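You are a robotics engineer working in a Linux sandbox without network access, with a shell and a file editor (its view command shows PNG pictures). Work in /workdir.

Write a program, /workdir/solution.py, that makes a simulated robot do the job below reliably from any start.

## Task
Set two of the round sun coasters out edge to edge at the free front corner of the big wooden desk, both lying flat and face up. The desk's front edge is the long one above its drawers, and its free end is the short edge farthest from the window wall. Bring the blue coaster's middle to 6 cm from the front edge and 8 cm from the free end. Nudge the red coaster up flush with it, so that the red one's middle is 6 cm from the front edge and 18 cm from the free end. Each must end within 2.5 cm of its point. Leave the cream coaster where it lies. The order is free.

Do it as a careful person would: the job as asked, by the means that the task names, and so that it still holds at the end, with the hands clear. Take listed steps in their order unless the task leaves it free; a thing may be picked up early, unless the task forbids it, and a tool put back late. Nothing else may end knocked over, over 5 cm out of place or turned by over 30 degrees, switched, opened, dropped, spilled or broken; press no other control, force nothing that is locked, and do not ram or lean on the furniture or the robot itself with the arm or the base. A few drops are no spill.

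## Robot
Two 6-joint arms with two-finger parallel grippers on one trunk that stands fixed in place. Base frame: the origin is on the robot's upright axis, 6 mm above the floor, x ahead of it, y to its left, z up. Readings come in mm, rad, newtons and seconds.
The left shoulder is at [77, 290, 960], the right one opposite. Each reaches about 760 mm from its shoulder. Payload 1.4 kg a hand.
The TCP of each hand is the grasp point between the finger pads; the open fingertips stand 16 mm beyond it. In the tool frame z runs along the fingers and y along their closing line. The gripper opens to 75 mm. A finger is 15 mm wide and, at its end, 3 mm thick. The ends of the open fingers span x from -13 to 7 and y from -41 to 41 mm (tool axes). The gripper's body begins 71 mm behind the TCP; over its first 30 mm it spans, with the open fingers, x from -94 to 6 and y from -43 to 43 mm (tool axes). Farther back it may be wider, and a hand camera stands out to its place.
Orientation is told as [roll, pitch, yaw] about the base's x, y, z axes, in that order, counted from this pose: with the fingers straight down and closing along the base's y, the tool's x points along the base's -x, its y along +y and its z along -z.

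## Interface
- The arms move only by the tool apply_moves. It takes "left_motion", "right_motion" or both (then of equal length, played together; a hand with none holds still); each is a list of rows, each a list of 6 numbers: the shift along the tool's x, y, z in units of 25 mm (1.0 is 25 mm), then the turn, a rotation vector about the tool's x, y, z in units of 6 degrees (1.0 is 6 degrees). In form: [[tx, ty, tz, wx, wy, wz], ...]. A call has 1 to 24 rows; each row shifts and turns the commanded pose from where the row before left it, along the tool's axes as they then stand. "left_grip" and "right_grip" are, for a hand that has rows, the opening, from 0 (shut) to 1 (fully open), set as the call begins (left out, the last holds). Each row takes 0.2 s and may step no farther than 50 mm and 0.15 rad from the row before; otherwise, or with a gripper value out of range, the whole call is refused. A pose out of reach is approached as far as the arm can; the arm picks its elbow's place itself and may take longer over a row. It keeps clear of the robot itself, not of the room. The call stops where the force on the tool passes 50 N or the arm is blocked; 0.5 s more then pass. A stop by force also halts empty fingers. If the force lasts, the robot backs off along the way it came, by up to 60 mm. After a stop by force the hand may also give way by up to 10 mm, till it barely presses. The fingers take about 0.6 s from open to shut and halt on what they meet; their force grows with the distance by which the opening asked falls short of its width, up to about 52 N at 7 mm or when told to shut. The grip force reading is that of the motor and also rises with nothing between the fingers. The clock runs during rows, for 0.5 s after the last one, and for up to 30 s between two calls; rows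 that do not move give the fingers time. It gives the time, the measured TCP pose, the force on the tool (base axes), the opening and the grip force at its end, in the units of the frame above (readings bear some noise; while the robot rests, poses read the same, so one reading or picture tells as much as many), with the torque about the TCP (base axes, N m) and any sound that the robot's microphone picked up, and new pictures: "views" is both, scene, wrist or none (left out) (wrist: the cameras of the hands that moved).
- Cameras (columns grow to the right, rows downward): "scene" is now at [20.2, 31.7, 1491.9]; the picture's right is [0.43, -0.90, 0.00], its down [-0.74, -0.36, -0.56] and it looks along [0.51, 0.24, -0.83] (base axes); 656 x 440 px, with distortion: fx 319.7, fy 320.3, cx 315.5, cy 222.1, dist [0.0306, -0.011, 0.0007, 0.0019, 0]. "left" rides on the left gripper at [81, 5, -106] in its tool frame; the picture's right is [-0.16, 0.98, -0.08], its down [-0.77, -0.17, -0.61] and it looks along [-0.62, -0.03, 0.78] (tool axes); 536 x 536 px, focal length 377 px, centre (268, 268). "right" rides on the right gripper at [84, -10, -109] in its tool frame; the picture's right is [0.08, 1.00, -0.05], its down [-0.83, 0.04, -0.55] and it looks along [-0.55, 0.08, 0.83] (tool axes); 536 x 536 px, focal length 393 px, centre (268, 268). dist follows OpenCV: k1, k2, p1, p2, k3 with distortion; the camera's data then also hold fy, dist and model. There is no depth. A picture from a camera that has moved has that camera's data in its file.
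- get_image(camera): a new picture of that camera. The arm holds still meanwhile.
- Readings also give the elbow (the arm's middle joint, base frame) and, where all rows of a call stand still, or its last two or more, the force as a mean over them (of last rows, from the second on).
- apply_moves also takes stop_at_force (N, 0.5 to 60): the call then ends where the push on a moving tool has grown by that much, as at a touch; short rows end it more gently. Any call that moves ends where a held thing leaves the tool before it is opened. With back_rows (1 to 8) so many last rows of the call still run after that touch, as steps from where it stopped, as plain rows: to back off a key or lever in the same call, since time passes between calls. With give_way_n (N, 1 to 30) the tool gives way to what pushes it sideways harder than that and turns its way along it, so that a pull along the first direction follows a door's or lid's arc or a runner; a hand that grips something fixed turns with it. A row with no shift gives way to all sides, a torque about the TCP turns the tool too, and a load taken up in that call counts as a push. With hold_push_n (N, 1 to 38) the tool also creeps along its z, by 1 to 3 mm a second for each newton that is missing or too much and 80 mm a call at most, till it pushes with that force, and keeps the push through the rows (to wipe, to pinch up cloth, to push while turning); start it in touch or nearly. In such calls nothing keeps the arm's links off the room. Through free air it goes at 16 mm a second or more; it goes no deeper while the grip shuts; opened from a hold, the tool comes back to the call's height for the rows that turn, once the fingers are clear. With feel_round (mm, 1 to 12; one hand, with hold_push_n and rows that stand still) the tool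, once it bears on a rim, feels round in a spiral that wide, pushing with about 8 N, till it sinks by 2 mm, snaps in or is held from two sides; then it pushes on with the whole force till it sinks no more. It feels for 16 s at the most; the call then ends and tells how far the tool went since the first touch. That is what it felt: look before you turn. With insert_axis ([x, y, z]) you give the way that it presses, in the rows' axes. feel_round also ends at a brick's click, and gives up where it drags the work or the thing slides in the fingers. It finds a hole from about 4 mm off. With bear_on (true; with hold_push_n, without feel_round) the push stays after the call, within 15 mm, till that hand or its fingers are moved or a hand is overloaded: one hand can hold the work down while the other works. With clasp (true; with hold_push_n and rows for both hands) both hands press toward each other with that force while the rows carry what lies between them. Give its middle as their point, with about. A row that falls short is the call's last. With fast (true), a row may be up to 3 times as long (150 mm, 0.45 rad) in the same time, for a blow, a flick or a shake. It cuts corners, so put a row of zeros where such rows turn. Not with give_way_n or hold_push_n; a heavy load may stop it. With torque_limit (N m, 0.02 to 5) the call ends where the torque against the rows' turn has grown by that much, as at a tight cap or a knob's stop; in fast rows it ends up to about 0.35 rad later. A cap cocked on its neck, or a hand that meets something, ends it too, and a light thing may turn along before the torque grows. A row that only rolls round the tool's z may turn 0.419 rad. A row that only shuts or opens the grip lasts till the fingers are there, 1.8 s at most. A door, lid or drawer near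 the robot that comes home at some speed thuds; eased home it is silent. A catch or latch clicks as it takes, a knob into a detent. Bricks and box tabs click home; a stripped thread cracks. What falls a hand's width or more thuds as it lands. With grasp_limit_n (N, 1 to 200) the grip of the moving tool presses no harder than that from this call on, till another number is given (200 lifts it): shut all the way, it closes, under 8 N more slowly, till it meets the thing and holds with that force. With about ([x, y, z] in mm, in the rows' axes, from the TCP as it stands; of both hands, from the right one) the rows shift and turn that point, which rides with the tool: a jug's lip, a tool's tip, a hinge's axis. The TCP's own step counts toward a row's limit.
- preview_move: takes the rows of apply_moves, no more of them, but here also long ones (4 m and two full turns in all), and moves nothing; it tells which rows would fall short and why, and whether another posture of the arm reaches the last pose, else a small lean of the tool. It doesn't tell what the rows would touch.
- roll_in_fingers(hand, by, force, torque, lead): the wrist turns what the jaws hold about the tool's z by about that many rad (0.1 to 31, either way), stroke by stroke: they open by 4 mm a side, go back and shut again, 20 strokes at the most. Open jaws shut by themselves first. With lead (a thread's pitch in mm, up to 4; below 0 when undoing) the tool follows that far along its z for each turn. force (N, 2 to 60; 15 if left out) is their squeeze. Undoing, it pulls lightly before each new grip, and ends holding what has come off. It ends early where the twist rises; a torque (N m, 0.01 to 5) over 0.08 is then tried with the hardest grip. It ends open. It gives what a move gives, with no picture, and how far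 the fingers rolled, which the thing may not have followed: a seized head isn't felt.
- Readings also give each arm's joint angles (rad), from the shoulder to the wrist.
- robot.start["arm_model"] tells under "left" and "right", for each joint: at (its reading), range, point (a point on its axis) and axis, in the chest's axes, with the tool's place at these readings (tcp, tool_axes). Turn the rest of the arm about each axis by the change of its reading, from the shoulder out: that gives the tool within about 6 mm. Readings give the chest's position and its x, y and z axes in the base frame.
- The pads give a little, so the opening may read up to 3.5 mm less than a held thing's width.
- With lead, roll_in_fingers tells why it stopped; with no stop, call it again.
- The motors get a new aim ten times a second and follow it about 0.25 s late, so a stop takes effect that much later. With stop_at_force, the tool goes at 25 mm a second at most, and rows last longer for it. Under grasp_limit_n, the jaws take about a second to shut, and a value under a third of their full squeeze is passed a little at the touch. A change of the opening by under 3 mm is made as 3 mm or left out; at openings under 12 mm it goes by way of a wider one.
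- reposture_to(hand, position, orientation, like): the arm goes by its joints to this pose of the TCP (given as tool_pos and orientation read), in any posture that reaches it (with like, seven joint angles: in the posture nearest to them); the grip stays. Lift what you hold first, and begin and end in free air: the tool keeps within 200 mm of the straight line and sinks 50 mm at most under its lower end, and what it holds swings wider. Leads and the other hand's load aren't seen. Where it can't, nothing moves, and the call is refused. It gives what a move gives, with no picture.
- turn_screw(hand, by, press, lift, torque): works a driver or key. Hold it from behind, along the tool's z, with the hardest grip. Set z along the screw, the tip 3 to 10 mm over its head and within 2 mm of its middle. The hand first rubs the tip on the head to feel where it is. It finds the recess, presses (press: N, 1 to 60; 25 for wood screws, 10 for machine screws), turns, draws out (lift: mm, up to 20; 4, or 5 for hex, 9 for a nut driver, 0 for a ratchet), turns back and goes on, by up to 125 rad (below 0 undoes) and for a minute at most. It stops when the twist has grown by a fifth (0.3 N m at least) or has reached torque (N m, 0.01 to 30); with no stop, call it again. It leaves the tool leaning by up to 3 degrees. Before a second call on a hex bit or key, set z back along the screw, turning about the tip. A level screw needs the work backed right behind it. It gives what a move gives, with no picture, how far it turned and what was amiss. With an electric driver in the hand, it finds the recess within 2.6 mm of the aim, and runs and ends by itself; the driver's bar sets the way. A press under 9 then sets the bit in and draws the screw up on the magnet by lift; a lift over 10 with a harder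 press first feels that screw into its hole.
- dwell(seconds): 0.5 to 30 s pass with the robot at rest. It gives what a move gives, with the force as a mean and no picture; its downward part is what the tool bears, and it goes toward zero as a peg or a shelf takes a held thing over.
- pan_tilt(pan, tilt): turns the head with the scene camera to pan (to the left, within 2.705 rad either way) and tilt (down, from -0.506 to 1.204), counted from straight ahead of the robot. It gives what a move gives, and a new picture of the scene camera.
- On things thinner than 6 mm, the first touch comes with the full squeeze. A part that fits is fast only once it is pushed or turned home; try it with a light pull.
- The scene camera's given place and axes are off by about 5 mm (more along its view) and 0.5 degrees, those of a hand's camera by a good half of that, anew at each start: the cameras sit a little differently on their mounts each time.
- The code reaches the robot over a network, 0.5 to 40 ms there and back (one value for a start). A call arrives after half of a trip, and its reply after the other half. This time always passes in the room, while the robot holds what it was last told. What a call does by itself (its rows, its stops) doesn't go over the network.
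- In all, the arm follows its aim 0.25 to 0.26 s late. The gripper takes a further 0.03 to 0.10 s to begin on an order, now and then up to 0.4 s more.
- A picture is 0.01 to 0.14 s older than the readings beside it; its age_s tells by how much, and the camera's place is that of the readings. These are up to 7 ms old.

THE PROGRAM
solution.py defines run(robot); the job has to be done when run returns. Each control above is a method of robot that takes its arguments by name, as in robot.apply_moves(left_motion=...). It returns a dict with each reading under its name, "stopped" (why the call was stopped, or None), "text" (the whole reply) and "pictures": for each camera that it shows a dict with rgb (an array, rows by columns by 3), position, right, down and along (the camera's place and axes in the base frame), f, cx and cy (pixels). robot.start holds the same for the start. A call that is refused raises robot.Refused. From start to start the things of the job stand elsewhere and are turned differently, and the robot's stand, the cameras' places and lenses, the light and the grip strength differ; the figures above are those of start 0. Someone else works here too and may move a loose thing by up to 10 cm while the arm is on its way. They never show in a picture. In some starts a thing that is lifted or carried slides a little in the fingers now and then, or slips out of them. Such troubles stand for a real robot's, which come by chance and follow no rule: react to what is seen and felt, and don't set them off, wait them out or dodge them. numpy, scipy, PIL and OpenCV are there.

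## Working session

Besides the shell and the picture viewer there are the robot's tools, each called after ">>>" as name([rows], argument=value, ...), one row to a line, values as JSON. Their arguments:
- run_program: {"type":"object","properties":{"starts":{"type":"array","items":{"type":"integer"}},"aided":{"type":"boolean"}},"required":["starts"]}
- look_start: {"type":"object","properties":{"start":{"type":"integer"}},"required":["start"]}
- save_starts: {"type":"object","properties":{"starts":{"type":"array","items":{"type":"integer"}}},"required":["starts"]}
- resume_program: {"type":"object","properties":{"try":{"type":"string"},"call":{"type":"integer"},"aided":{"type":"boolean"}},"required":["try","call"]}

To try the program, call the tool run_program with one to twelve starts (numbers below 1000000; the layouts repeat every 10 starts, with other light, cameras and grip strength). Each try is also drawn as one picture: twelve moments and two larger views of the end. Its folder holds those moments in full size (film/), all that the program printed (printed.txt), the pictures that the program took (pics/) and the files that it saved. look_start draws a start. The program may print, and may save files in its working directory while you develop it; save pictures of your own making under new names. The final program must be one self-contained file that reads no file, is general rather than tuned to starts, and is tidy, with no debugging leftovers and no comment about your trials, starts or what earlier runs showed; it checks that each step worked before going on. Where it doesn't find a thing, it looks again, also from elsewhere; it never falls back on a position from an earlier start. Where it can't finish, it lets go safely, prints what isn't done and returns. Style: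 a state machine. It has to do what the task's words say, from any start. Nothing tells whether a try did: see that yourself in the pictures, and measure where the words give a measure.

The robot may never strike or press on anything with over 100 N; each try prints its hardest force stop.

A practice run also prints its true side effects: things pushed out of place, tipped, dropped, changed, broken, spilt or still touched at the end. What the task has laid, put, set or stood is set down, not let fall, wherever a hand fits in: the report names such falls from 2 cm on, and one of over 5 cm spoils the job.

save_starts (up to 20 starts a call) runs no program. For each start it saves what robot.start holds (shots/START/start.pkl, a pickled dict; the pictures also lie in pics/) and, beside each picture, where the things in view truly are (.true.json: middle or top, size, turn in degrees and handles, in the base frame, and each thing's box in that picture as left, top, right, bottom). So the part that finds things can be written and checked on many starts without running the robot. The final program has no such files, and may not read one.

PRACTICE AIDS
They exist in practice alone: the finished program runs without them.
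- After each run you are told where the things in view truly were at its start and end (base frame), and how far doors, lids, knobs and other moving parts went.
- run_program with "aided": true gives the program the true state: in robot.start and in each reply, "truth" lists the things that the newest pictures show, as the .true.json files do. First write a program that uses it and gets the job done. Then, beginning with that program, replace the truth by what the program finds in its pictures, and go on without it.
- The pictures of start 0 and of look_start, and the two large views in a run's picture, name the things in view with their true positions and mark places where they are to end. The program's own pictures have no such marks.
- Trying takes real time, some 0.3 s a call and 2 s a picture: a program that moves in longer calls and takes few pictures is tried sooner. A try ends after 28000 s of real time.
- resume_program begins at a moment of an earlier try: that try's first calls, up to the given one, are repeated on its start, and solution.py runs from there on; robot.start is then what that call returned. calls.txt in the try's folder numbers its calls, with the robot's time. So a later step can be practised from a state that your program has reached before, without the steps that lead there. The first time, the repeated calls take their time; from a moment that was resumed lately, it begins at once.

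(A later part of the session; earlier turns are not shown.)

View /workdir/dev/z.png

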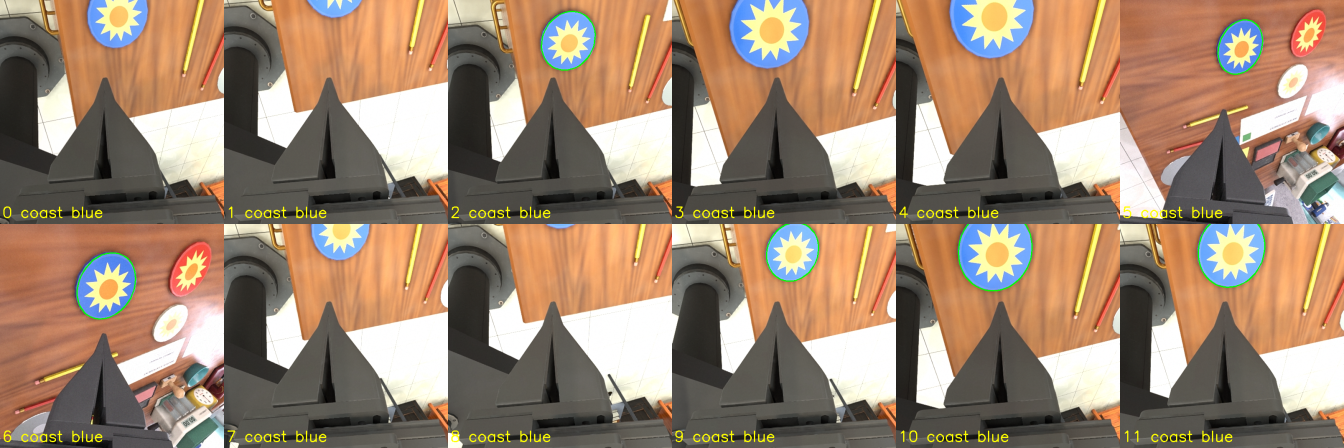

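```bash
cd /workdir && wc dev/main.py && cat dev/main.py | sed -n 1,520p
```

```text
  804  4363 37085 dev/main.py
"""Set the blue and the red sun coaster edge to edge at the desk's free front corner.

The coasters are wider than the grippers open, so they never leave the desk: shut fingertips
slide each one along, and the red one is nudged by its rim until it meets the blue one.
The head camera measures the coasters against the desk's edges after every stroke, and the hand
cameras guide the fingertips. Lengths are in mm, places in the robot's base frame.
"""

from collections import Counter
from dataclasses import dataclass
from enum import Enum, auto

import cv2
import numpy as np
from numpy.linalg import norm
from scipy import ndimage, signal
from scipy.spatial.transform import Rotation

# The job: each coaster's distance from the free end and from the front edge.
GOALS = {"blue": (80.0, 60.0), "red": (180.0, 60.0)}
ALLOWED_MISS = 25.0

# Nominal sizes; the coasters' radius and the desk's height are measured.
NOMINAL_RADIUS = (GOALS["red"][0] - GOALS["blue"][0]) / 2
COASTER_THICKNESS = 7.0
DESK_TOP_THICKNESS = 38.0
SEARCH_MIDDLE = np.array([500.0, 0.0, 760.0])  # the middle of the arms' reach, at table height
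SEARCH_REACH = 450.0

# The robot.
UP = np.array([0.0, 0.0, 1.0])
FINGERS_DOWN = np.diag([-1.0, 1.0, -1.0])
TIP = np.array([-3.0, 0.0, 16.0])  # the shut fingertips in the tool frame
PARKED = {"left": np.array([250.0, 480.0, 985.0]), "right": np.array([220.0, -500.0, 985.0])}
HEAD_POSES = ((0.1, 0.9), (0.35, 0.8), (-0.2, 1.0), (0.6, 1.0), (-0.5, 0.8), (0.1, 1.15))
EASY_STRETCH = 690.0
FULL_STRETCH = 750.0

# The strokes.
NUDGE_GAP = 15.0  # left between the coasters for the nudge to close
NUDGE_CARRY = 2.0  # by which the nudge takes the blue coaster along
STAND_OFF = 24.0  # from a coaster's rim to where the fingertips come down behind it
MAX_TRIPS = 30

# The hand camera's looks: from how far off, and how far the height may differ from that expected.
GAUGING_LOOKS = ((220.0, 100.0), (120.0, 35.0))
APPROACH_LOOKS = ((150.0, 40.0), (80.0, 25.0))


# ---------------------------------------------------------------- seeing

def unit(vector):
    return vector / max(norm(vector), 1e-9)


def level(vector):
    """The horizontal part of a vector."""
    return vector * [1.0, 1.0, 0.0]


def direction(heading):
    return np.array([np.cos(heading), np.sin(heading), 0.0])


def heading_of(vector):
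    return np.arctan2(vector[1], vector[0])


def log_colour(rgb):
    """Colours on a scale on which light and colour cast only add a constant."""
    return np.log(rgb + 12.0)


def project(picture, points):
    """Pixel columns and rows of points in the base frame, and which of them are in view."""
    axes = np.array([picture["right"], picture["down"], picture["along"]])
    local = (points - np.asarray(picture["position"])) @ axes.T
    depth = np.maximum(local[..., 2], 1.0)
    x, y = local[..., 0] / depth, local[..., 1] / depth
    k1, k2, p1, p2, k3 = picture.get("dist", np.zeros(5))
    r2 = np.minimum(x * x + y * y, 3.0)
    gain = 1 + r2 * (k1 + r2 * (k2 + r2 * k3))
    fx, fy = picture["f"], picture.get("fy", picture["f"])
    column = picture["cx"] + fx * (x * gain + 2 * p1 * x * y + p2 * (r2 + 2 * x * x))
    row = picture["cy"] + fy * (y * gain + p1 * (r2 + 2 * y * y) + 2 * p2 * x * y)
    height, width = picture["rgb"].shape[:2]
    seen = (r2 < 3) & (column >= 0) & (column <= width - 1) & (row >= 0) & (row <= height - 1)
    return column.astype(np.float32), row.astype(np.float32), seen


def sample(picture, points):
    """The picture's colours at a grid of points, and which of them are in view."""
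    column, row, seen = project(picture, points)
    source = cv2.GaussianBlur(picture["rgb"].astype(np.float32), (3, 3), 0.5)
    return cv2.remap(source, column, row, cv2.INTER_LINEAR, borderMode=cv2.BORDER_REPLICATE), seen


class TopView:
    """A picture redrawn to scale on the level plane through origin.

    Its coordinate a runs along heading, and b to the right of that.
    """

    def __init__(self, picture, origin, heading, a_range, b_range, pitch=2.0):
        self.pitch = pitch
        self.axes = np.array([direction(heading), direction(heading - np.pi / 2)])
        self.a = np.arange(a_range[0], a_range[1] + pitch / 2, pitch)
        self.b = np.arange(b_range[0], b_range[1] + pitch / 2, pitch)
        self.points = origin + np.dstack(np.meshgrid(self.a, self.b)) @ self.axes
        self.rgb, self.seen = sample(picture, self.points)
        self.log = log_colour(self.rgb)

    @classmethod
    def around(cls, picture, middle, reach, pitch=2.0):
        return cls(picture, middle, 0.0, (-reach, reach), (-reach, reach), pitch)

    def distance_to(self, point):
        return norm(level(self.points - point), axis=2)

    def on_circle(self, layer, radius, count=12):
        """For every cell, the layer's values at points spread round a circle about it."""
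        angles = np.linspace(0, 2 * np.pi, count, endpoint=False)
        shifts = np.rint(radius / self.pitch * np.c_[np.cos(angles), np.sin(angles)]).astype(int)
        return np.array([np.roll(layer, shift, axis=(0, 1)) for shift in shifts])


@dataclass
class Coaster:
    middle: np.ndarray  # of the upper face
    radius: float


# Weights on log colours that rise from the sun's yellow, and from wood, to a coaster's border.
BORDER_HUE = {"blue": np.array([-0.6, 0.0, 0.6]), "red": np.array([0.8, -1.0, 0.2])}
# The colour channel in which the whole sun is brighter than the border.
SUN_CHANNEL = {"blue": 0, "red": 1}


def find_sun(picture, colour, near, reach):
    """Rough place and size of an orange disc in a yellow star on a border of this colour."""
    view = TopView.around(picture, near, reach + 1.4 * NOMINAL_RADIUS)
    smooth = cv2.GaussianBlur(view.log, (0, 0), 0.8)
    green, hue = smooth[..., 1], (smooth @ BORDER_HUE[colour]).astype(np.float32)
    best, found = 1.0, None
    for radius in NOMINAL_RADIUS * np.geomspace(0.72, 1.4, 9):
        star = np.sort(view.on_circle(green, 0.44 * radius), axis=0)[1] - green
        border = np.sort(view.on_circle(hue, 0.88 * radius), axis=0)[2]
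        border -= view.on_circle(hue, 0.44 * radius).mean(axis=0)
        whole = view.on_circle(view.seen, 0.85 * radius).all(axis=0)
        score = np.minimum(star / 0.08, 2.0) * np.maximum(border / 0.5, 0.0) * whole
        if score.max() > best:
            best = score.max()
            found = Coaster(view.points[np.unravel_index(score.argmax(), score.shape)], radius)
    return found


def centre_on_sun(picture, colour, coaster):
    """The centre of gravity of the sun that lies about there."""
    view = TopView.around(picture, coaster.middle, 1.5 * coaster.radius, pitch=1.0)
    layer, middle = view.rgb[..., SUN_CHANNEL[colour]], coaster.middle
    for _ in range(6):
        distance = view.distance_to(middle) / coaster.radius
        dark = np.median(layer[(distance > 0.8) & (distance < 0.9)])
        bright = np.median(layer[(distance > 0.38) & (distance < 0.5)])
        weight = np.clip(2 * (layer - dark) / max(bright - dark, 1.0) - 0.5, 0, 1)
        weight[distance < 0.42] = 1
        weight[distance > 0.85] = 0
        middle = np.tensordot(weight, view.points, 2) / weight.sum(dtype=float)
    return middle


def measure_radius(picture, colour, middle):
    """Half the coaster's width across the line of sight, where its side wall does not show."""
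    sight = middle - picture["position"]
    fan = heading_of(sight) + np.radians(np.linspace(60, 120, 21))
    spokes = np.array([direction(angle) for angle in np.r_[fan, fan + np.pi]])[:, None]

    radii = NOMINAL_RADIUS * np.linspace(0.55, 1.6, 106)
    rgb, _ = sample(picture, middle + spokes * radii[:, None])
    hue = np.median(log_colour(rgb) @ BORDER_HUE[colour], axis=0)
    rough = radii[ndimage.gaussian_filter1d(hue, 4, order=1).argmin()]

    radii = rough * np.linspace(0.8, 1.2, 121)
    rgb, _ = sample(picture, middle + spokes * radii[:, None])
    border = np.median(rgb[:, 15:30], axis=(0, 1))
    wood = unit(np.median(rgb[:, -20:], axis=(0, 1)))
    slope = ndimage.gaussian_filter1d(rgb @ (border - wood * (border @ wood)), 6, axis=1, order=1)
    rim = radii[slope.argmin(axis=1)]
    return float(np.median(rim.reshape(2, -1).mean(axis=0)))


def find_coaster(picture, colour, near, reach):
    """The face-up coaster of this colour as it would lie on the level of near, or None."""
    coaster = find_sun(picture, colour, near, reach)
    if coaster is not None:
        coaster.radius = measure_radius(picture, colour, coaster.middle)
        for _ in range(2):
            coaster.middle = centre_on_sun(picture, colour, coaster)
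            coaster.radius = measure_radius(picture, colour, coaster.middle)
    return coaster


def place_by_size(picture, coaster, radius):
    """The point on the line of sight at which the coaster has this radius."""
    eye = np.asarray(picture["position"])
    return eye + (coaster.middle - eye) * radius / coaster.radius


def radius_from(*sightings):
    """The radius at which two sightings, each a picture and its coaster, give the same height."""
    eyes = [picture["position"][2] for picture, _ in sightings]
    drops = [(picture["position"][2] - coaster.middle[2]) / coaster.radius
             for picture, coaster in sightings]
    return (eyes[0] - eyes[1]) / (drops[0] - drops[1])


def find_under_finger(picture, colour, tip, radius):
    """The middle of the partly hidden coaster that the fingertips stand on, or None."""
    view = TopView.around(picture, tip, 2 * radius, pitch=1.0)
    smooth = cv2.GaussianBlur(view.log, (0, 0), 1.0)
    orange, hue = smooth[..., 0] - smooth[..., 1], (smooth @ BORDER_HUE[colour]).astype(np.float32)

    def circle(layer, share):
        return view.on_circle(layer, share * radius, 32)

    disc = np.minimum(circle(orange, 0.25) - circle(orange, 0.37),
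                      circle(smooth[..., 1], 0.37) - circle(smooth[..., 1], 0.25))
    border = circle(hue, 0.85) - circle(hue, 0.4)
    score = np.clip(disc / 0.2, 0, 1).mean(axis=0) * (np.mean(border > 0.25, axis=0) > 0.3)
    score = cv2.GaussianBlur(score, (0, 0), 1.0) * (view.distance_to(tip) < 0.9 * radius)
    if score.max() < 0.2:
        return None
    return view.points[np.unravel_index(score.argmax(), score.shape)]


@dataclass
class Desk:
    """The free front corner: along runs from the free end, inward from the front edge."""

    corner: np.ndarray
    along: np.ndarray
    inward: np.ndarray

    def point(self, from_end, from_front):
        """A place at the height of a coaster's face."""
        return (self.corner + from_end * self.along + from_front * self.inward
                + COASTER_THICKNESS * UP)

    def margins(self, points):
        """Distances from the free end and from the front edge."""
        return (points - self.corner) @ np.c_[self.along, self.inward]


def wood_colour(picture, coasters):
    """The log colour of the desk round the coasters."""
    samples = []
    for coaster in coasters:
        view = TopView.around(picture, coaster.middle, 2 * coaster.radius)
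        samples.append(view.log[view.distance_to(coaster.middle) > 1.2 * coaster.radius])
    return np.median(np.vstack(samples), axis=0)


def unlike_wood(log, wood):
    """How far log colours lie from the wood's, with hue counting for more than shade."""
    shade = (log - wood).mean(axis=-1)
    hue = norm(log - wood - shade[..., None], axis=-1)
    return np.hypot(hue, 0.5 * shade)


def strongest_line(picture, point, headings, b_range, pitch, strength_of):
    """Score, a point and heading of the best straight edge that runs on from beside this point."""
    trials = []
    for heading in headings:
        view = TopView(picture, point, heading, (100, 800), b_range, pitch)
        strength = strength_of(view) * view.seen / pitch
        profile = np.median(strength, axis=1) + strength.mean(axis=1)
        row = profile.argmax()
        trials.append((profile[row], point + view.b[row] * view.axes[1], heading))
    return max(trials, key=lambda trial: trial[0])


def find_front_edge(picture, middle, wood):
    """A point of the desk's long outline, from the coasters towards the wall, and its heading.

    Over the drawers the edge is wood on wood; it shows where it passes over the kneehole.
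    """
    def wood_ends(view):
        unlike = np.minimum(unlike_wood(view.log, wood), 0.5)
        return -ndimage.gaussian_filter(unlike, (1.0, 1.5), order=(1, 0))

    def colour_steps(view):
        return norm(ndimage.gaussian_filter(view.rgb, (1.5, 4.0, 0), order=(1, 0, 0)), axis=2)

    score, point, heading = strongest_line(picture, middle, np.radians(np.arange(-180, 180, 0.5)),
                                           (-360, 0), 6.0, wood_ends)
    if score < 0.016:
        return None
    return strongest_line(picture, point, heading + np.radians(np.arange(-1.5, 1.5, 0.1)),
                          (-24, 24), 1.0, colour_steps)[1:]


def find_free_end(picture, point, heading, coasters):
    """The point of the front edge at which the wood's colour first breaks off, past the coasters."""
    along = direction(heading)
    last = min((coaster.middle - point) @ along for coaster in coasters)
    view = TopView(picture, point, heading, (last - 450, last), (15, 330), pitch=1.0)
    slope = ndimage.gaussian_filter(view.log, (4, 4, 0), order=(0, 1, 0)) * view.seen[..., None]
    step = norm(np.median(slope, axis=0), axis=1)
    peaks, _ = signal.find_peaks(step, height=max(0.006, 0.15 * step.max()), distance=12)
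    return point + view.a[peaks[-1]] * along if len(peaks) else None


def find_desk(picture, coasters):
    """The free front corner of the desk on which these coasters lie, or None."""
    middle = np.mean([coaster.middle for coaster in coasters], axis=0) - COASTER_THICKNESS * UP
    outline = find_front_edge(picture, middle, wood_colour(picture, coasters))
    if outline is None:
        return None
    point, heading = outline
    along = direction(heading)
    inward = np.cross(along, UP)
    # Seen from in front, the outline is the lower rim of the desk's top.
    sight = point - picture["position"]
    point = point + inward * max(sight @ inward, 0.0) * DESK_TOP_THICKNESS / -sight[2]
    corner = find_free_end(picture, point, heading, coasters)
    return None if corner is None else Desk(corner, along, inward)


def shift_seen(before, now, middle, way, radius):
    """How far a coaster's leading half has gone this way between two pictures; None if hidden."""
    heading, across, pitch = heading_of(way), (-0.7 * radius, 0.7 * radius), 0.5
    patch = TopView(before, middle, heading, (0, radius), across, pitch)
    field = TopView(now, middle, heading, (-5, radius + 30), across, pitch)
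    match = cv2.matchTemplate(field.rgb, patch.rgb, cv2.TM_CCOEFF_NORMED)[0]
    return field.a[match.argmax()] if match.max() > 0.85 else None


# ---------------------------------------------------------------- planning

class FreeSpace:
    """How much bare wood there is round each place on the desk, one coaster left out of account."""

    def __init__(self, picture, desk, coasters, colour, radius):
        self.desk, self.start, self.radius = desk, coasters[colour].middle, radius
        far = np.maximum(desk.margins(self.start), GOALS["red"]) + 200
        view = TopView(picture, desk.point(0, 0), heading_of(desk.along), (0, far[0]), (0, far[1]))
        to_edge = np.minimum(*np.meshgrid(view.a, view.b))
        taken = unlike_wood(view.log, wood_colour(picture, coasters.values())) > 0.3
        taken &= (to_edge > 15) & (view.distance_to(self.start) > radius + 12)
        taken = ndimage.binary_opening(taken, np.ones((2, 2)))
        for other in coasters.keys() - {colour}:
            taken |= view.distance_to(coasters[other].middle) < radius
        to_things = ndimage.distance_transform_edt(~taken) * view.pitch
        self.view, self.room = view, np.minimum(to_things, to_edge)
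        self.cost = (1 + 0.1 * np.maximum(radius + 12 - to_things, 0) ** 2
                     + 0.3 * np.maximum(radius - to_edge, 0) ** 2)

    def look_up(self, layer, points):
        cells = self.desk.margins(np.atleast_2d(points)).T[::-1] / self.view.pitch
        return ndimage.map_coordinates(layer, cells, order=1, mode="nearest")

    def fits_fingertips(self, point):
        return self.look_up(self.room, point)[0] > 14

    def effort(self, route):
        return sum(norm(end - start) * self.look_up(self.cost, np.linspace(start, end, 40)).mean()
                   for start, end in zip([self.start] + route, route))

    def route_to(self, goal):
        """Waypoints that take the coaster to the goal, clear of other things and of the edges."""
        vias = self.view.points[20:-30:8, 20:-30:8].reshape(-1, 3)
        detour = min(([via, goal] for via in vias), key=self.effort)
        return detour if self.effort(detour) + 30 < self.effort([goal]) else [goal]


# ---------------------------------------------------------------- moving

class Blocked(Exception):
    """A move was stopped before its end."""


class Arm:
    """One arm, used as a single finger. Its joints are soft: tip is where it is, aim its command."""

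    def __init__(self, robot, side):
        self.robot, self.side = robot, side
        self.pivot = np.array(robot.start["arm_model"][side]["point"][0])
        self.offset = np.zeros(3)  # a place as this hand reads it, less the same as the head sees it
        self.read(robot.start)
        self.aim, self.aim_axes = self.tip, self.axes

    def read(self, reply):
        turn = Rotation.from_euler("xyz", reply[f"{self.side}_orientation"])
        self.axes = turn.as_matrix() @ FINGERS_DOWN
        self.tip = np.array(reply[f"{self.side}_tool_pos"]) + self.axes @ TIP

    def picture(self):
        return self.robot.get_image(camera=self.side)["pictures"][self.side]

    def note_offset(self, offset):
        """Keep how far this hand's view lies from the head's, and tell if that is as before.

        A new difference is either the arm's own error or a coaster that has been moved;
        only the arm's error is there again after the next survey.
        """
        as_before = norm(level(offset - self.offset)) < 16
        if norm(level(offset)) < 75:
            self.offset = offset
        return as_before

    def stretch(self, point):
        return norm(level(point - self.pivot))

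    def attitude(self, point):
        """Tool axes for this place: leaning outward as the reach demands, camera to the side."""
        outward, stretch = point - self.pivot, self.stretch(point)
        heading = heading_of(outward) - np.arctan2(41.0, stretch)
        lean = np.radians(np.interp(stretch, [400, 600, 720], [12, 35, 50]))
        return Rotation.from_euler("ZYZ", [heading, -lean, -np.pi / 2]).as_matrix() @ FINGERS_DOWN

    def rows_to(self, goal, goal_axes, step):
        """Rows that take the fingertips straight to the goal while the tool turns evenly."""
        turn = Rotation.from_matrix(self.aim_axes.T @ goal_axes).as_rotvec()
        count = int(max(norm(goal - self.aim) / step, norm(turn) / 0.13)) + 1
        shift = (goal - self.aim) / count
        twist = Rotation.from_rotvec(turn / count).as_matrix()
        rows, axes = [], self.aim_axes
        for _ in range(count):
            tcp_shift = axes.T @ shift + TIP - twist @ TIP
            rows.append(np.r_[tcp_shift / 25, np.degrees(turn / count) / 6].tolist())
            axes = axes @ twist
        return rows

    def move(self, goal, step=30.0, axes=None):
        """Aim the fingertips at the goal, by at most step a row."""
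        axes = self.attitude(goal) if axes is None else axes
        rows = self.rows_to(goal, axes, step)
        for first in range(0, len(rows), 24):
            reply = self.robot.apply_moves(**{f"{self.side}_motion": rows[first:first + 24],
                                              f"{self.side}_grip": 0.0})
            self.read(reply)
            if reply["stopped"]:
                self.aim, self.aim_axes = self.tip, self.axes
                raise Blocked(f"the {self.side} arm was stopped: {reply['stopped']}")
        self.aim, self.aim_axes = goal, axes

    def hover(self, point, distance, aside):
        """Point the fingers at a place from this far off, so that the hand camera sees it."""
        axes = self.attitude(point)
        self.move(point + axes @ [aside, 0.0, -distance], axes=axes)
        if self.tip[2] - self.aim[2] > 25:
            raise Blocked(f"the {self.side} hand did not come down as told")

    def touch_down(self, spot):
        """Lower the fingertips till they stall; where they first touched, or None if not there."""
        self.move(spot + 22 * UP, step=12.0)
        trail = [self.tip]
        while self.tip[2] > spot[2] - 22 and self.aim[2] > spot[2] - 55:
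            self.move(self.aim + 0.5 * level(spot - self.tip) - 5 * UP)
            trail.append(self.tip)
            stalled = len(trail) > 2 and trail[-3][2] - self.tip[2] < 2.5
            if stalled and self.tip[2] - self.aim[2] > 14:
                first = next(place for place in trail if place[2] < self.tip[2] + 1.5)
                return first if first[2] < spot[2] + 22 else None
        return None

    def lift(self):
        """Take the load off the joints first, so that they do not spring and drag a coaster."""
        self.move(self.tip, axes=self.axes)
        self.move(self.aim + 60 * UP, axes=self.aim_axes)

    def park(self):
        self.move(PARKED[self.side], step=35.0)
        if norm(self.tip - self.aim) > 30:
            self.aim, self.aim_axes = self.tip, self.axes
            self.move(PARKED[self.side])


# ---------------------------------------------------------------- the job

class State(Enum):
    CLEAR = auto()     # take the hands off the desk and out of the head's view
    SURVEY = auto()    # find the coasters and the desk's corner with the head camera
    GAUGE = auto()     # measure the desk's height and the coasters' size
    PLAN = auto()      # compare with the goals and choose the next stroke
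    APPROACH = auto()  # find the coaster again with the hand camera
    SLIDE = auto()     # move it with the fingertips on its face
    NUDGE = auto()     # move it with the fingertips at its rim
    DONE = auto()
    FAILED = auto()


@dataclass
class Stroke:
    kind: State
    colour: str
    arm: Arm
    route: list            # waypoints for the coaster's middle, as the head sees them
    closing: bool = False  # it is to bring the red coaster up against the blue one


class Job:
    """The state machine. Each handler does one step, checks it and returns the next state."""

    def __init__(self, robot):
        self.robot = robot
        self.arms = [Arm(robot, "left"), Arm(robot, "right")]
        self.head_pose = None
        self.picture = None      # of the newest survey
        self.coasters = {}       # by colour, as in that picture
        self.desk = None
        self.face_height = None  # of a coaster's upper face
        self.radius = NOMINAL_RADIUS
        self.gaugings = {}       # by arm: the radius it gives, and the two sightings behind that
        self.stroke = None
        self.found = None        # the stroke's coaster as its hand reads it
        self.met = False         # the red coaster has pushed the blue one, and both lie there still
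        self.just_closed = False
        self.trips = 0
        self.closings = 0
```

```bash
cd /workdir && cat dev/main.py | sed -n 520,1200p
```

```text
        self.closings = 0
        self.corrections = Counter()
        self.slips = Counter()
        self.trouble = ""

    def run(self):
        handlers = {State.CLEAR: self.clear, State.SURVEY: self.survey, State.GAUGE: self.gauge,
                    State.PLAN: self.plan, State.APPROACH: self.approach,
                    State.SLIDE: self.slide, State.NUDGE: self.nudge}
        state, stops = State.CLEAR, 0
        while state in handlers:
            try:
                state = handlers[state]()
            except (Blocked, self.robot.Refused) as error:
                print(f"{state.name.lower()} broke off: {error}")
                stops += 1
                if stops >= 4:
                    self.trips = MAX_TRIPS
                state = State.CLEAR if stops < 7 else self.fail("the arms cannot move freely")
        self.report(state)

    # -- states

    def clear(self):
        for arm in self.arms:
            if self.face_height is not None and arm.tip[2] < self.face_height + arm.offset[2] + 40:
                arm.lift()
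            if norm(arm.tip - PARKED[arm.side]) > 30:
                arm.park()
        return State.SURVEY

    def survey(self):
        earlier, closed = self.coasters, self.just_closed
        self.just_closed = False
        for pose in (self.head_pose or HEAD_POSES[0],) + HEAD_POSES:
            if pose != self.head_pose:
                earlier = {}
            if self.look_from(pose):
                break
        else:
            self.coasters = {}
            return self.fail("the two coasters and the desk's corner were not all found")
        if self.face_height is None:
            return State.GAUGE if self.trips < 8 else self.fail("no hand camera found a coaster")
        moved = {colour: norm(self.coasters[colour].middle - coaster.middle)
                 for colour, coaster in earlier.items()}
        if closed:
            self.met = moved.get("blue", 0.0) > 1.0
        else:
            self.met = self.met and max(moved.values(), default=np.inf) < 1.0
        return State.PLAN

    def gauge(self):
        """Only at its true size does a coaster lie equally high for the head and a hand camera."""
        waiting = [arm for arm in self.arms if arm not in self.gaugings]
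        arm = waiting[self.trips % len(waiting)]
        self.trips += 1
        # Against the wood, the blue coaster's rim is the sharper one in the head's picture.
        by_head = {colour: (self.picture, Coaster(coaster.middle, self.coasters["blue"].radius))
                   for colour, coaster in self.coasters.items()}
        guesses = {colour: place_by_size(*seen, self.radius) for colour, seen in by_head.items()}
        colour = min(guesses, key=lambda colour: arm.stretch(guesses[colour]))
        by_hand = self.look_closely(arm, colour, guesses[colour], GAUGING_LOOKS)
        if by_hand is not None:
            radius = radius_from(by_head[colour], by_hand)
            if 0.8 < radius / NOMINAL_RADIUS < 1.2:
                self.gaugings[arm] = (radius, by_head[colour], by_hand)
                self.radius = np.mean([gauging[0] for gauging in self.gaugings.values()])
        if len(self.gaugings) == len(self.arms) or self.trips >= 4:
            for arm, (_, head_saw, hand_saw) in self.gaugings.items():
                middle = place_by_size(*head_saw, self.radius)
                self.face_height = middle[2]
                arm.note_offset(place_by_size(*hand_saw, self.radius) - middle)
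        return State.CLEAR

    def plan(self):
        blue, red = self.coasters["blue"].middle, self.coasters["red"].middle
        blue_goal = self.desk.point(*GOALS["blue"]) + NUDGE_CARRY * self.desk.along
        if self.is_flush() and self.miss("blue") < 14 and self.miss("red") < 20:
            return State.DONE
        self.trips += 1
        if self.trips > MAX_TRIPS:
            return self.fail("the coasters did not come to their places")

        def beside(point):
            return self.desk.point(self.desk.margins(point)[0] + 2 * self.radius + NUDGE_GAP,
                                   GOALS["red"][1])

        if self.miss("blue") > self.slack("blue") or self.is_flush() and self.red_in_line():
            if norm(red - blue_goal) < 2 * self.radius - 15:
                return self.plan_move("red", beside(blue_goal))
            return self.plan_move("blue", blue_goal)
        if self.gap() > 2 * NUDGE_GAP or not self.red_in_line():
            return self.plan_move("red", beside(blue))
        push = max(self.gap(), 0.0) + min(3 + 2 * self.closings, 9)
        return self.plan_move("red", red + push * unit(blue - red), closing=True)

    def approach(self):
        arm, colour = self.stroke.arm, self.stroke.colour
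        expected = self.coasters[colour].middle
        sighting = self.look_closely(arm, colour, expected + arm.offset, APPROACH_LOOKS)
        if sighting is None:
            print(f"the {colour} coaster is not under the hand; looking again")
            return State.CLEAR
        self.found = place_by_size(*sighting, self.radius)
        if not arm.note_offset(self.found - expected):
            print(f"the {colour} coaster is not quite where the head saw it; looking again")
            return State.CLEAR
        self.just_closed = self.stroke.closing
        self.closings += self.stroke.closing
        return self.stroke.kind

    def slide(self):
        arm, colour, route = self.stroke.arm, self.stroke.colour, self.stroke.route
        nearer = np.clip(arm.stretch(self.found) - EASY_STRETCH, 0, 0.5 * self.radius)
        touch = arm.touch_down(self.found + nearer * unit(level(arm.pivot - self.found)))
        if touch is None:
            print(f"the fingertips did not come to rest on the {colour} coaster")
            return State.CLEAR
        middle = find_under_finger(arm.picture(), colour, arm.tip, self.radius)
        if middle is None or norm(level(middle - self.found)) > 25:
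            print(f"the {colour} coaster is not under the fingertips; looking again")
            return State.CLEAR
        hold = middle - arm.tip
        offset = touch + hold - self.coasters[colour].middle
        depth = arm.aim[2] - 4 * min(1 + self.slips[colour], 3)
        longest = 30.0
        for waypoint in route:
            for _ in range(12):
                rest = level(waypoint + offset - middle)
                if norm(rest) < (2.5 if waypoint is route[-1] else 10.0):
                    break
                arm.move(level(arm.aim) + rest * min(0.85, longest / norm(rest)) + depth * UP, step=8.0)
                longest = 60.0
                middle = find_under_finger(arm.picture(), colour, arm.tip, self.radius)
                if middle is None or norm(middle - arm.tip - hold) > 25:
                    print(f"the fingertips slipped on the {colour} coaster")
                    self.slips[colour] += 1
                    return State.CLEAR
        return State.CLEAR

    def nudge(self):
        arm, closing = self.stroke.arm, self.stroke.closing
        push = self.stroke.route[-1] - self.coasters[self.stroke.colour].middle
        way = unit(push)
        spot = self.found - (self.radius + STAND_OFF) * way - COASTER_THICKNESS * UP
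        arm.move(spot + 50 * UP, step=20.0)
        if arm.touch_down(spot) is None:
            print("the fingertips did not come to rest on the desk")
            return State.CLEAR
        arm.move(arm.tip - 4 * UP)
        travel = STAND_OFF - 5 + norm(push)
        leeway = 0.0
        for _ in range(int(travel / 3) + 12):
            gone = (arm.tip - spot) @ way
            if closing and gone > travel - 22:
                shift = shift_seen(self.picture, self.head_picture(), self.coasters["blue"].middle,
                                   way, self.radius)
                if shift is not None and shift >= 1.5:
                    break
                leeway = 0.0 if shift is None else 10.0
            if gone >= travel + leeway:
                break
            astray = level(arm.tip - spot) - gone * way
            arm.move(arm.aim + 3 * way - 0.25 * astray, step=2.0)
        return State.CLEAR

    # -- looking

    def head_picture(self):
        return self.robot.get_image(camera="scene")["pictures"]["scene"]

    def look_from(self, pose):
        """Take in the coasters and, once its height is known, the desk; tell if all were found."""
        if pose != self.head_pose:
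            self.robot.pan_tilt(pan=pose[0], tilt=pose[1])
            self.robot.dwell(seconds=0.5)
            self.head_pose, self.desk = pose, None
        self.picture = self.head_picture()
        near = level(SEARCH_MIDDLE) + (self.face_height or SEARCH_MIDDLE[2]) * UP
        self.coasters = {colour: find_coaster(self.picture, colour, near, SEARCH_REACH)
                         for colour in GOALS}
        if not all(self.coasters.values()):
            return False
        if self.face_height is None:
            return True
        self.desk = self.desk or find_desk(self.picture, list(self.coasters.values()))
        return self.desk is not None

    def look_closely(self, arm, colour, guess, looks):
        """The hand camera's nearest picture of a coaster and the coaster in it, or None."""
        for (distance, leeway), asides in zip(looks, ((5.0, -45.0, 55.0), (-8.0, -25.0))):
            for aside in asides:
                arm.hover(guess, distance, aside)
                picture = arm.picture()
                coaster = find_coaster(picture, colour, guess, 140.0)
                if coaster is not None:
                    middle = place_by_size(picture, coaster, self.radius)
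                    if abs(middle[2] - guess[2]) < leeway:
                        break
            else:
                return None
            guess = middle
            if arm.stretch(guess) > FULL_STRETCH + 30:
                break
        return picture, coaster

    # -- judging and planning

    def miss(self, colour):
        return norm(self.desk.margins(self.coasters[colour].middle) - GOALS[colour])

    def gap(self):
        return norm(self.coasters["red"].middle - self.coasters["blue"].middle) - 2 * self.radius

    def is_flush(self):
        return self.gap() < (7.0 if self.met else 0.5) and self.closings > 0

    def slack(self, colour):
        """The miss that is not worth another stroke."""
        return min(6.0 + 2.0 * self.corrections[colour], 13.0)

    def red_in_line(self):
        """Whether the red coaster lies on its line along the front edge, behind the blue one."""
        blue, red = (self.desk.margins(self.coasters[colour].middle) for colour in ("blue", "red"))
        return red[0] > blue[0] and abs(red[1] - GOALS["red"][1]) < self.slack("red")

    def plan_move(self, colour, goal, closing=False):
        """Nudge to close the gap or where the fingertips keep slipping; otherwise slide."""
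        space = FreeSpace(self.picture, self.desk, self.coasters, colour, self.radius)
        route = [goal] if closing else space.route_to(goal)
        by_rim = self.closings < 4 if closing else self.slips[colour] >= 2
        self.stroke = by_rim and self.plan_nudge(colour, route[0], space) or self.plan_slide(colour, route)
        if self.stroke is None:
            return self.fail(f"the {colour} coaster is out of reach")
        self.stroke.closing = closing
        if not closing and norm(goal - space.start) < 30:
            self.corrections[colour] += 1
        return State.APPROACH

    def plan_slide(self, colour, route):
        """The slide along as much of the route as one arm can reach, or None."""
        start, first = self.coasters[colour].middle, route[0]
        for part in [route] + [[start + share * (first - start)] for share in np.linspace(1, 0.1, 10)]:
            arm = min(self.arms, key=lambda arm: max(map(arm.stretch, [start] + part)))
            limit = np.clip(arm.stretch(start), EASY_STRETCH, FULL_STRETCH)
            if max(map(arm.stretch, [start] + part)) <= limit:
                return Stroke(State.SLIDE, colour, arm, part)
        return None

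    def plan_nudge(self, colour, goal, space):
        """A short push towards the goal by the arm that hides least of what lies ahead, or None."""
        start = self.coasters[colour].middle
        way, distance = unit(goal - start), min(norm(goal - start), 45.0)
        rim = start - self.radius * way
        ends = (rim - STAND_OFF * way, rim + distance * way)
        arms = [arm for arm in self.arms if max(map(arm.stretch, ends)) < EASY_STRETCH]
        if not arms or not space.fits_fingertips(ends[0]):
            return None
        arm = max(arms, key=lambda arm: unit(level(rim - arm.pivot)) @ way)
        return Stroke(State.NUDGE, colour, arm, [start + distance * way])

    # -- ending

    def fail(self, trouble):
        self.trouble = trouble
        return State.FAILED

    def report(self, state):
        if state is State.FAILED:
            print(f"stopped: {self.trouble}")
        if not (self.coasters and self.desk):
            print("not done: neither coaster is known to be at its place")
            return
        for colour, coaster in self.coasters.items():
            from_end, from_front = self.desk.margins(coaster.middle)
            print(f"{'done' if self.miss(colour) < ALLOWED_MISS else 'not done'}: the {colour} "
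                  f"coaster lies {from_front:.0f} mm from the front edge and {from_end:.0f} mm "
                  "from the free end")
        print("done: they lie edge to edge" if self.is_flush()
              else f"not done: they lie about {self.gap():.0f} mm apart")


def run(robot):
    Job(robot).run()
```

```bash
cd /workdir && cat dev/log.py; cat dev/ed.py; cat dev/score.py; cat dev/summ.py; cat dev/seen.py; cat dev/truth.py; ls dev runs
```

```text
# ---- development logging
import pickle
np.set_printoptions(precision=1,suppress=True,linewidth=200)
_LOG=[];_PICS=[]
def _log(*a): _LOG.append(' '.join(str(x) for x in a))
_print=print
def print(*a): _log('PRINT',*a);_print(*a)
def _wrap_state(name):
    f=getattr(Job,name)
    def g(self):
        r=f(self);x=''
        if name=='survey' and self.desk and self.coasters: x=f"blue {self.desk.margins(self.coasters['blue'].middle)} red {self.desk.margins(self.coasters['red'].middle)} gap {self.gap():.1f} met {self.met}"
        if name=='gauge': x=f"z {self.face_height} R {self.radius:.1f} offs {[a.offset for a in self.arms]}"
        if name=='plan' and r is State.APPROACH: s=self.stroke;x=f"{s.kind.name} {s.colour} {s.arm.side} {[self.desk.margins(p) for p in s.route]}"
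        if name=='approach': x=f"offset {self.stroke.arm.offset}"
        _log('STATE',name,'->',r.name,x);return r
    setattr(Job,name,g)
for _n in 'clear survey gauge plan approach slide nudge'.split(): _wrap_state(_n)
_mv=Arm.move
def _move(self,*a,**k):
    _mv(self,*a,**k);_log('   mv',self.side[0],'tip',self.tip,'lag',self.tip-self.aim,'F',self._F)
Arm.move=_move
_rd=Arm.read
def _read(self,r): _rd(self,r);self._F=np.array(r[self.side+'_contact_force'])
Arm.read=_read
def _wrap_fn(name):
    f=globals()[name]
    def g(*a):
        r=f(*a);_PICS.append((name,a if name!='find_desk' else (a[0],[(c.middle,c.radius) for c in a[1]]),getattr(r,'__dict__',r)))
        _log('  see',name,(r-a[2]) if name=='find_under_finger' and r is not None else getattr(r,'__dict__',r));return r
    globals()[name]=g
for _n in 'find_under_finger find_coaster shift_seen find_desk'.split(): _wrap_fn(_n)
_run=run
def run(robot):
    try: _run(robot)
    finally:
        open('log.txt','w').write('\n'.join(_LOG)+'\n');pickle.dump([p for p in _PICS if p[0]!='shift_seen'],open('seen.pkl','wb'))
import re
def load(): return open('/workdir/dev/main.py').read()
def save(s): open('/workdir/dev/main.py','w').write(s)
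def rep(s,a,b):
    assert s.count(a)==1,(s.count(a),a)
    return s.replace(a,b)
def fn(s,name,new):
    m=re.search(r'^( *)def '+name+r'\(.*?(?=\n+\1(?:def |class |@|# -)|\n+(?:def |class |@|# |[A-Z]))',s,re.S|re.M)
    return s[:m.start()]+new.strip('\n')+s[m.end():]
import sys,numpy as np
sys.path.insert(0,'/workdir/dev')
from truth import LAY,uv
np.set_printoptions(precision=0,suppress=True)
for line in sys.stdin:
    if not line.strip():continue
    s,bx,by,rx,ry=map(int,line.split());l=LAY[s%10];k=l['k']
    cor=np.array([2.2,-1.5]) if s%10==7 else np.array([1,.75])
    b=uv(s,(bx,by))-cor;r=uv(s,(rx,ry))-cor;n=np.linalg.norm
    print(s,'blue',b,'red',r,'miss(words) %.0f %.0f'%(n(b-(80,60)),n(r-(180,60))),'miss(marks) %.0f %.0f'%(n(b-(80*k,60*k)),n(r-(180*k,60*k))),'gap %.1f'%(n(r-b)-l['D']))
import sys,glob,re,numpy as np
sys.path.insert(0,'/workdir/dev')
from truth import LAY
for d in sorted(glob.glob('/workdir/runs/'+sys.argv[1])):
    s=int(d.split('start')[1]);L=open(d+'/log.txt').read().splitlines();o='';F=0;act=None
    for l in L:
        num=lambda t:[float(x) for x in re.findall(r'-?\d+\.?\d*',t)]
        if l.startswith('   mv'):F=max(F,num(l)[-1])
        if 'STATE gauge' in l: o+=' G' if 'None' in l else ' dz%+.0f'%(num(l)[0]-LAY[s%10]['z']-7)
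        if 'STATE plan -> APP' in l: w=l.split();act=w[4][0]+w[5][0]+w[6][0].upper()+('~' if l.count('array')>1 else '')
        if 'approach -> CLEAR' in l: o+=' '+act+'?';act=None
        if l.startswith('PRINT') and 'done:' not in l and 'not quite' not in l:o+=' !'+l[6:]+'!'
        if 'STATE survey -> PLAN' in l and act:
            n=num(l);o+=' %s(%.0f,%.0f)'%(act,*(n[:2] if act[1]=='b' else n[2:4]))+(' gap%.1f%s'%(n[4],'M' if 'True' in l else '') if act[0]=='N' or 'True' in l else '');act=None
    print(s,o,'Fz%.0f'%F)
import pickle,sys,cv2,numpy as np
sys.path.insert(0,'/workdir/dev')
from mont import mont
from main import project
P=pickle.load(open(sys.argv[1]+'/seen.pkl','rb'));P=[p for p in P if p[1][0]['rgb'].shape[0]==p[1][0]['rgb'].shape[1]]
ims=[]
for i in eval(sys.argv[2]):
    if i>=len(P):break
    n,a,r=P[i];im=a[0]['rgb'][:,:,::-1].copy()
    if r is not None:
        m,R=(r['middle'],r['radius']) if isinstance(r,dict) else (r,a[3])
        t=np.linspace(0,6.28,50);c,w,_=project(a[0],m+R*np.c_[np.cos(t),np.sin(t),0*t])
        cv2.polylines(im,[np.c_[c,w].astype(np.int32)],True,(0,255,0),2)
    cv2.putText(im,f'{i} {n[5:10]} {a[1]}',(5,520),0,1.2,(0,255,255),2);ims.append(cv2.resize(im,(224,224),interpolation=cv2.INTER_AREA))
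cv2.imwrite('/workdir/dev/z.png',mont(ims,6))
import numpy as np,json,glob
def things(s):
    T={}
    for f in glob.glob(f'/workdir/shots/{s}/pics/*.true.json')+glob.glob(f'/workdir/shots/{s+10}/pics/*.true.json'):
        for t in json.load(open(f))['things']: T[(t['name'],tuple(t.get('centre',t.get('top'))))]=t
    return list(T.values())
LAY={}
offs=[]
for s in range(10):
    T=things(s);d=[t for t in T if t['name']=='desk top'][0];dr=[t for t in T if t['name']=='top right desk drawer']
    a=np.degrees(np.arctan2(*(np.array(dr[0]['centre'][:2])-d['top'][:2])[::-1])) if dr else None
    if dr: offs.append(a-d['yaw'])
    LAY[s]=dict(d=d,a=a,T=T)
for s,l in LAY.items():
    d=l['d'];y=np.radians(l['a']-np.mean(offs) if l['a'] is not None else {7:-93.25,9:-95.8}[s]);k=d['size'][0]/1600
    eu=-np.array([np.cos(y),np.sin(y)]);ev=np.array([-np.sin(y),np.cos(y)])
    l.update(k=k,eu=eu,ev=ev,z=d['top'][2],C=np.array(d['top'][:2])-eu*830*k-ev*400*k)
    cs=sorted([t for t in l['T'] if t['name']=='coaster'],key=lambda t:(np.array(t['centre'][:2])-l['C'])@(eu+ev))
    l['blue']=np.array(cs[0]['centre'][:2]);l['red']=np.array(cs[1]['centre'][:2]);l['D']=cs[0]['size'][0]
    l['cream']=np.array(cs[2]['centre'][:2]) if len(cs)>2 else None
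def uv(s,p): l=LAY[s%10];r=np.array(p[:2])-l['C'];return np.array([r@l['eu'],r@l['ev']])
if __name__=='__main__':
    print(np.round(offs,2))
    for s,g in[(0,(401,-88)),(0,(474,-15)),(7,(581,-188)),(7,(587,-84))]: print(uv(s,g)/LAY[s]['k'])
    for s,l in LAY.items(): print(s,l['k'].__round__(3),l['C'].round(),uv(s,l['blue']).round(),uv(s,l['red']).round(),None if l['cream'] is None else (uv(s,l['cream'])/l['k']).round(1))
dev:
arm.py
cam.py
dbg.py
e1.py
e2.py
e3.py
ed.py
head.txt
lib.py
log.py
m0.png
m1.png
m2.png
m3.png
main.py
mont.py
rest.txt
score.py
seen.py
summ.py
t1.py
t2.py
t3.py
tab.py
truth.py
v1.py
v2.py
vision.py
z.png

runs:
002_start7
003_start0
004_start0
004_start1
004_start17
004_start19
004_start2
004_start3
004_start4
004_start5
004_start6
004_start7
004_start8
004_start9
005_start1
005_start13
005_start7
006_start20
006_start21
006_start23
006_start27
007_start22
007_start24
007_start25
007_start26
007_start27
007_start28
007_start29
007_start33
```

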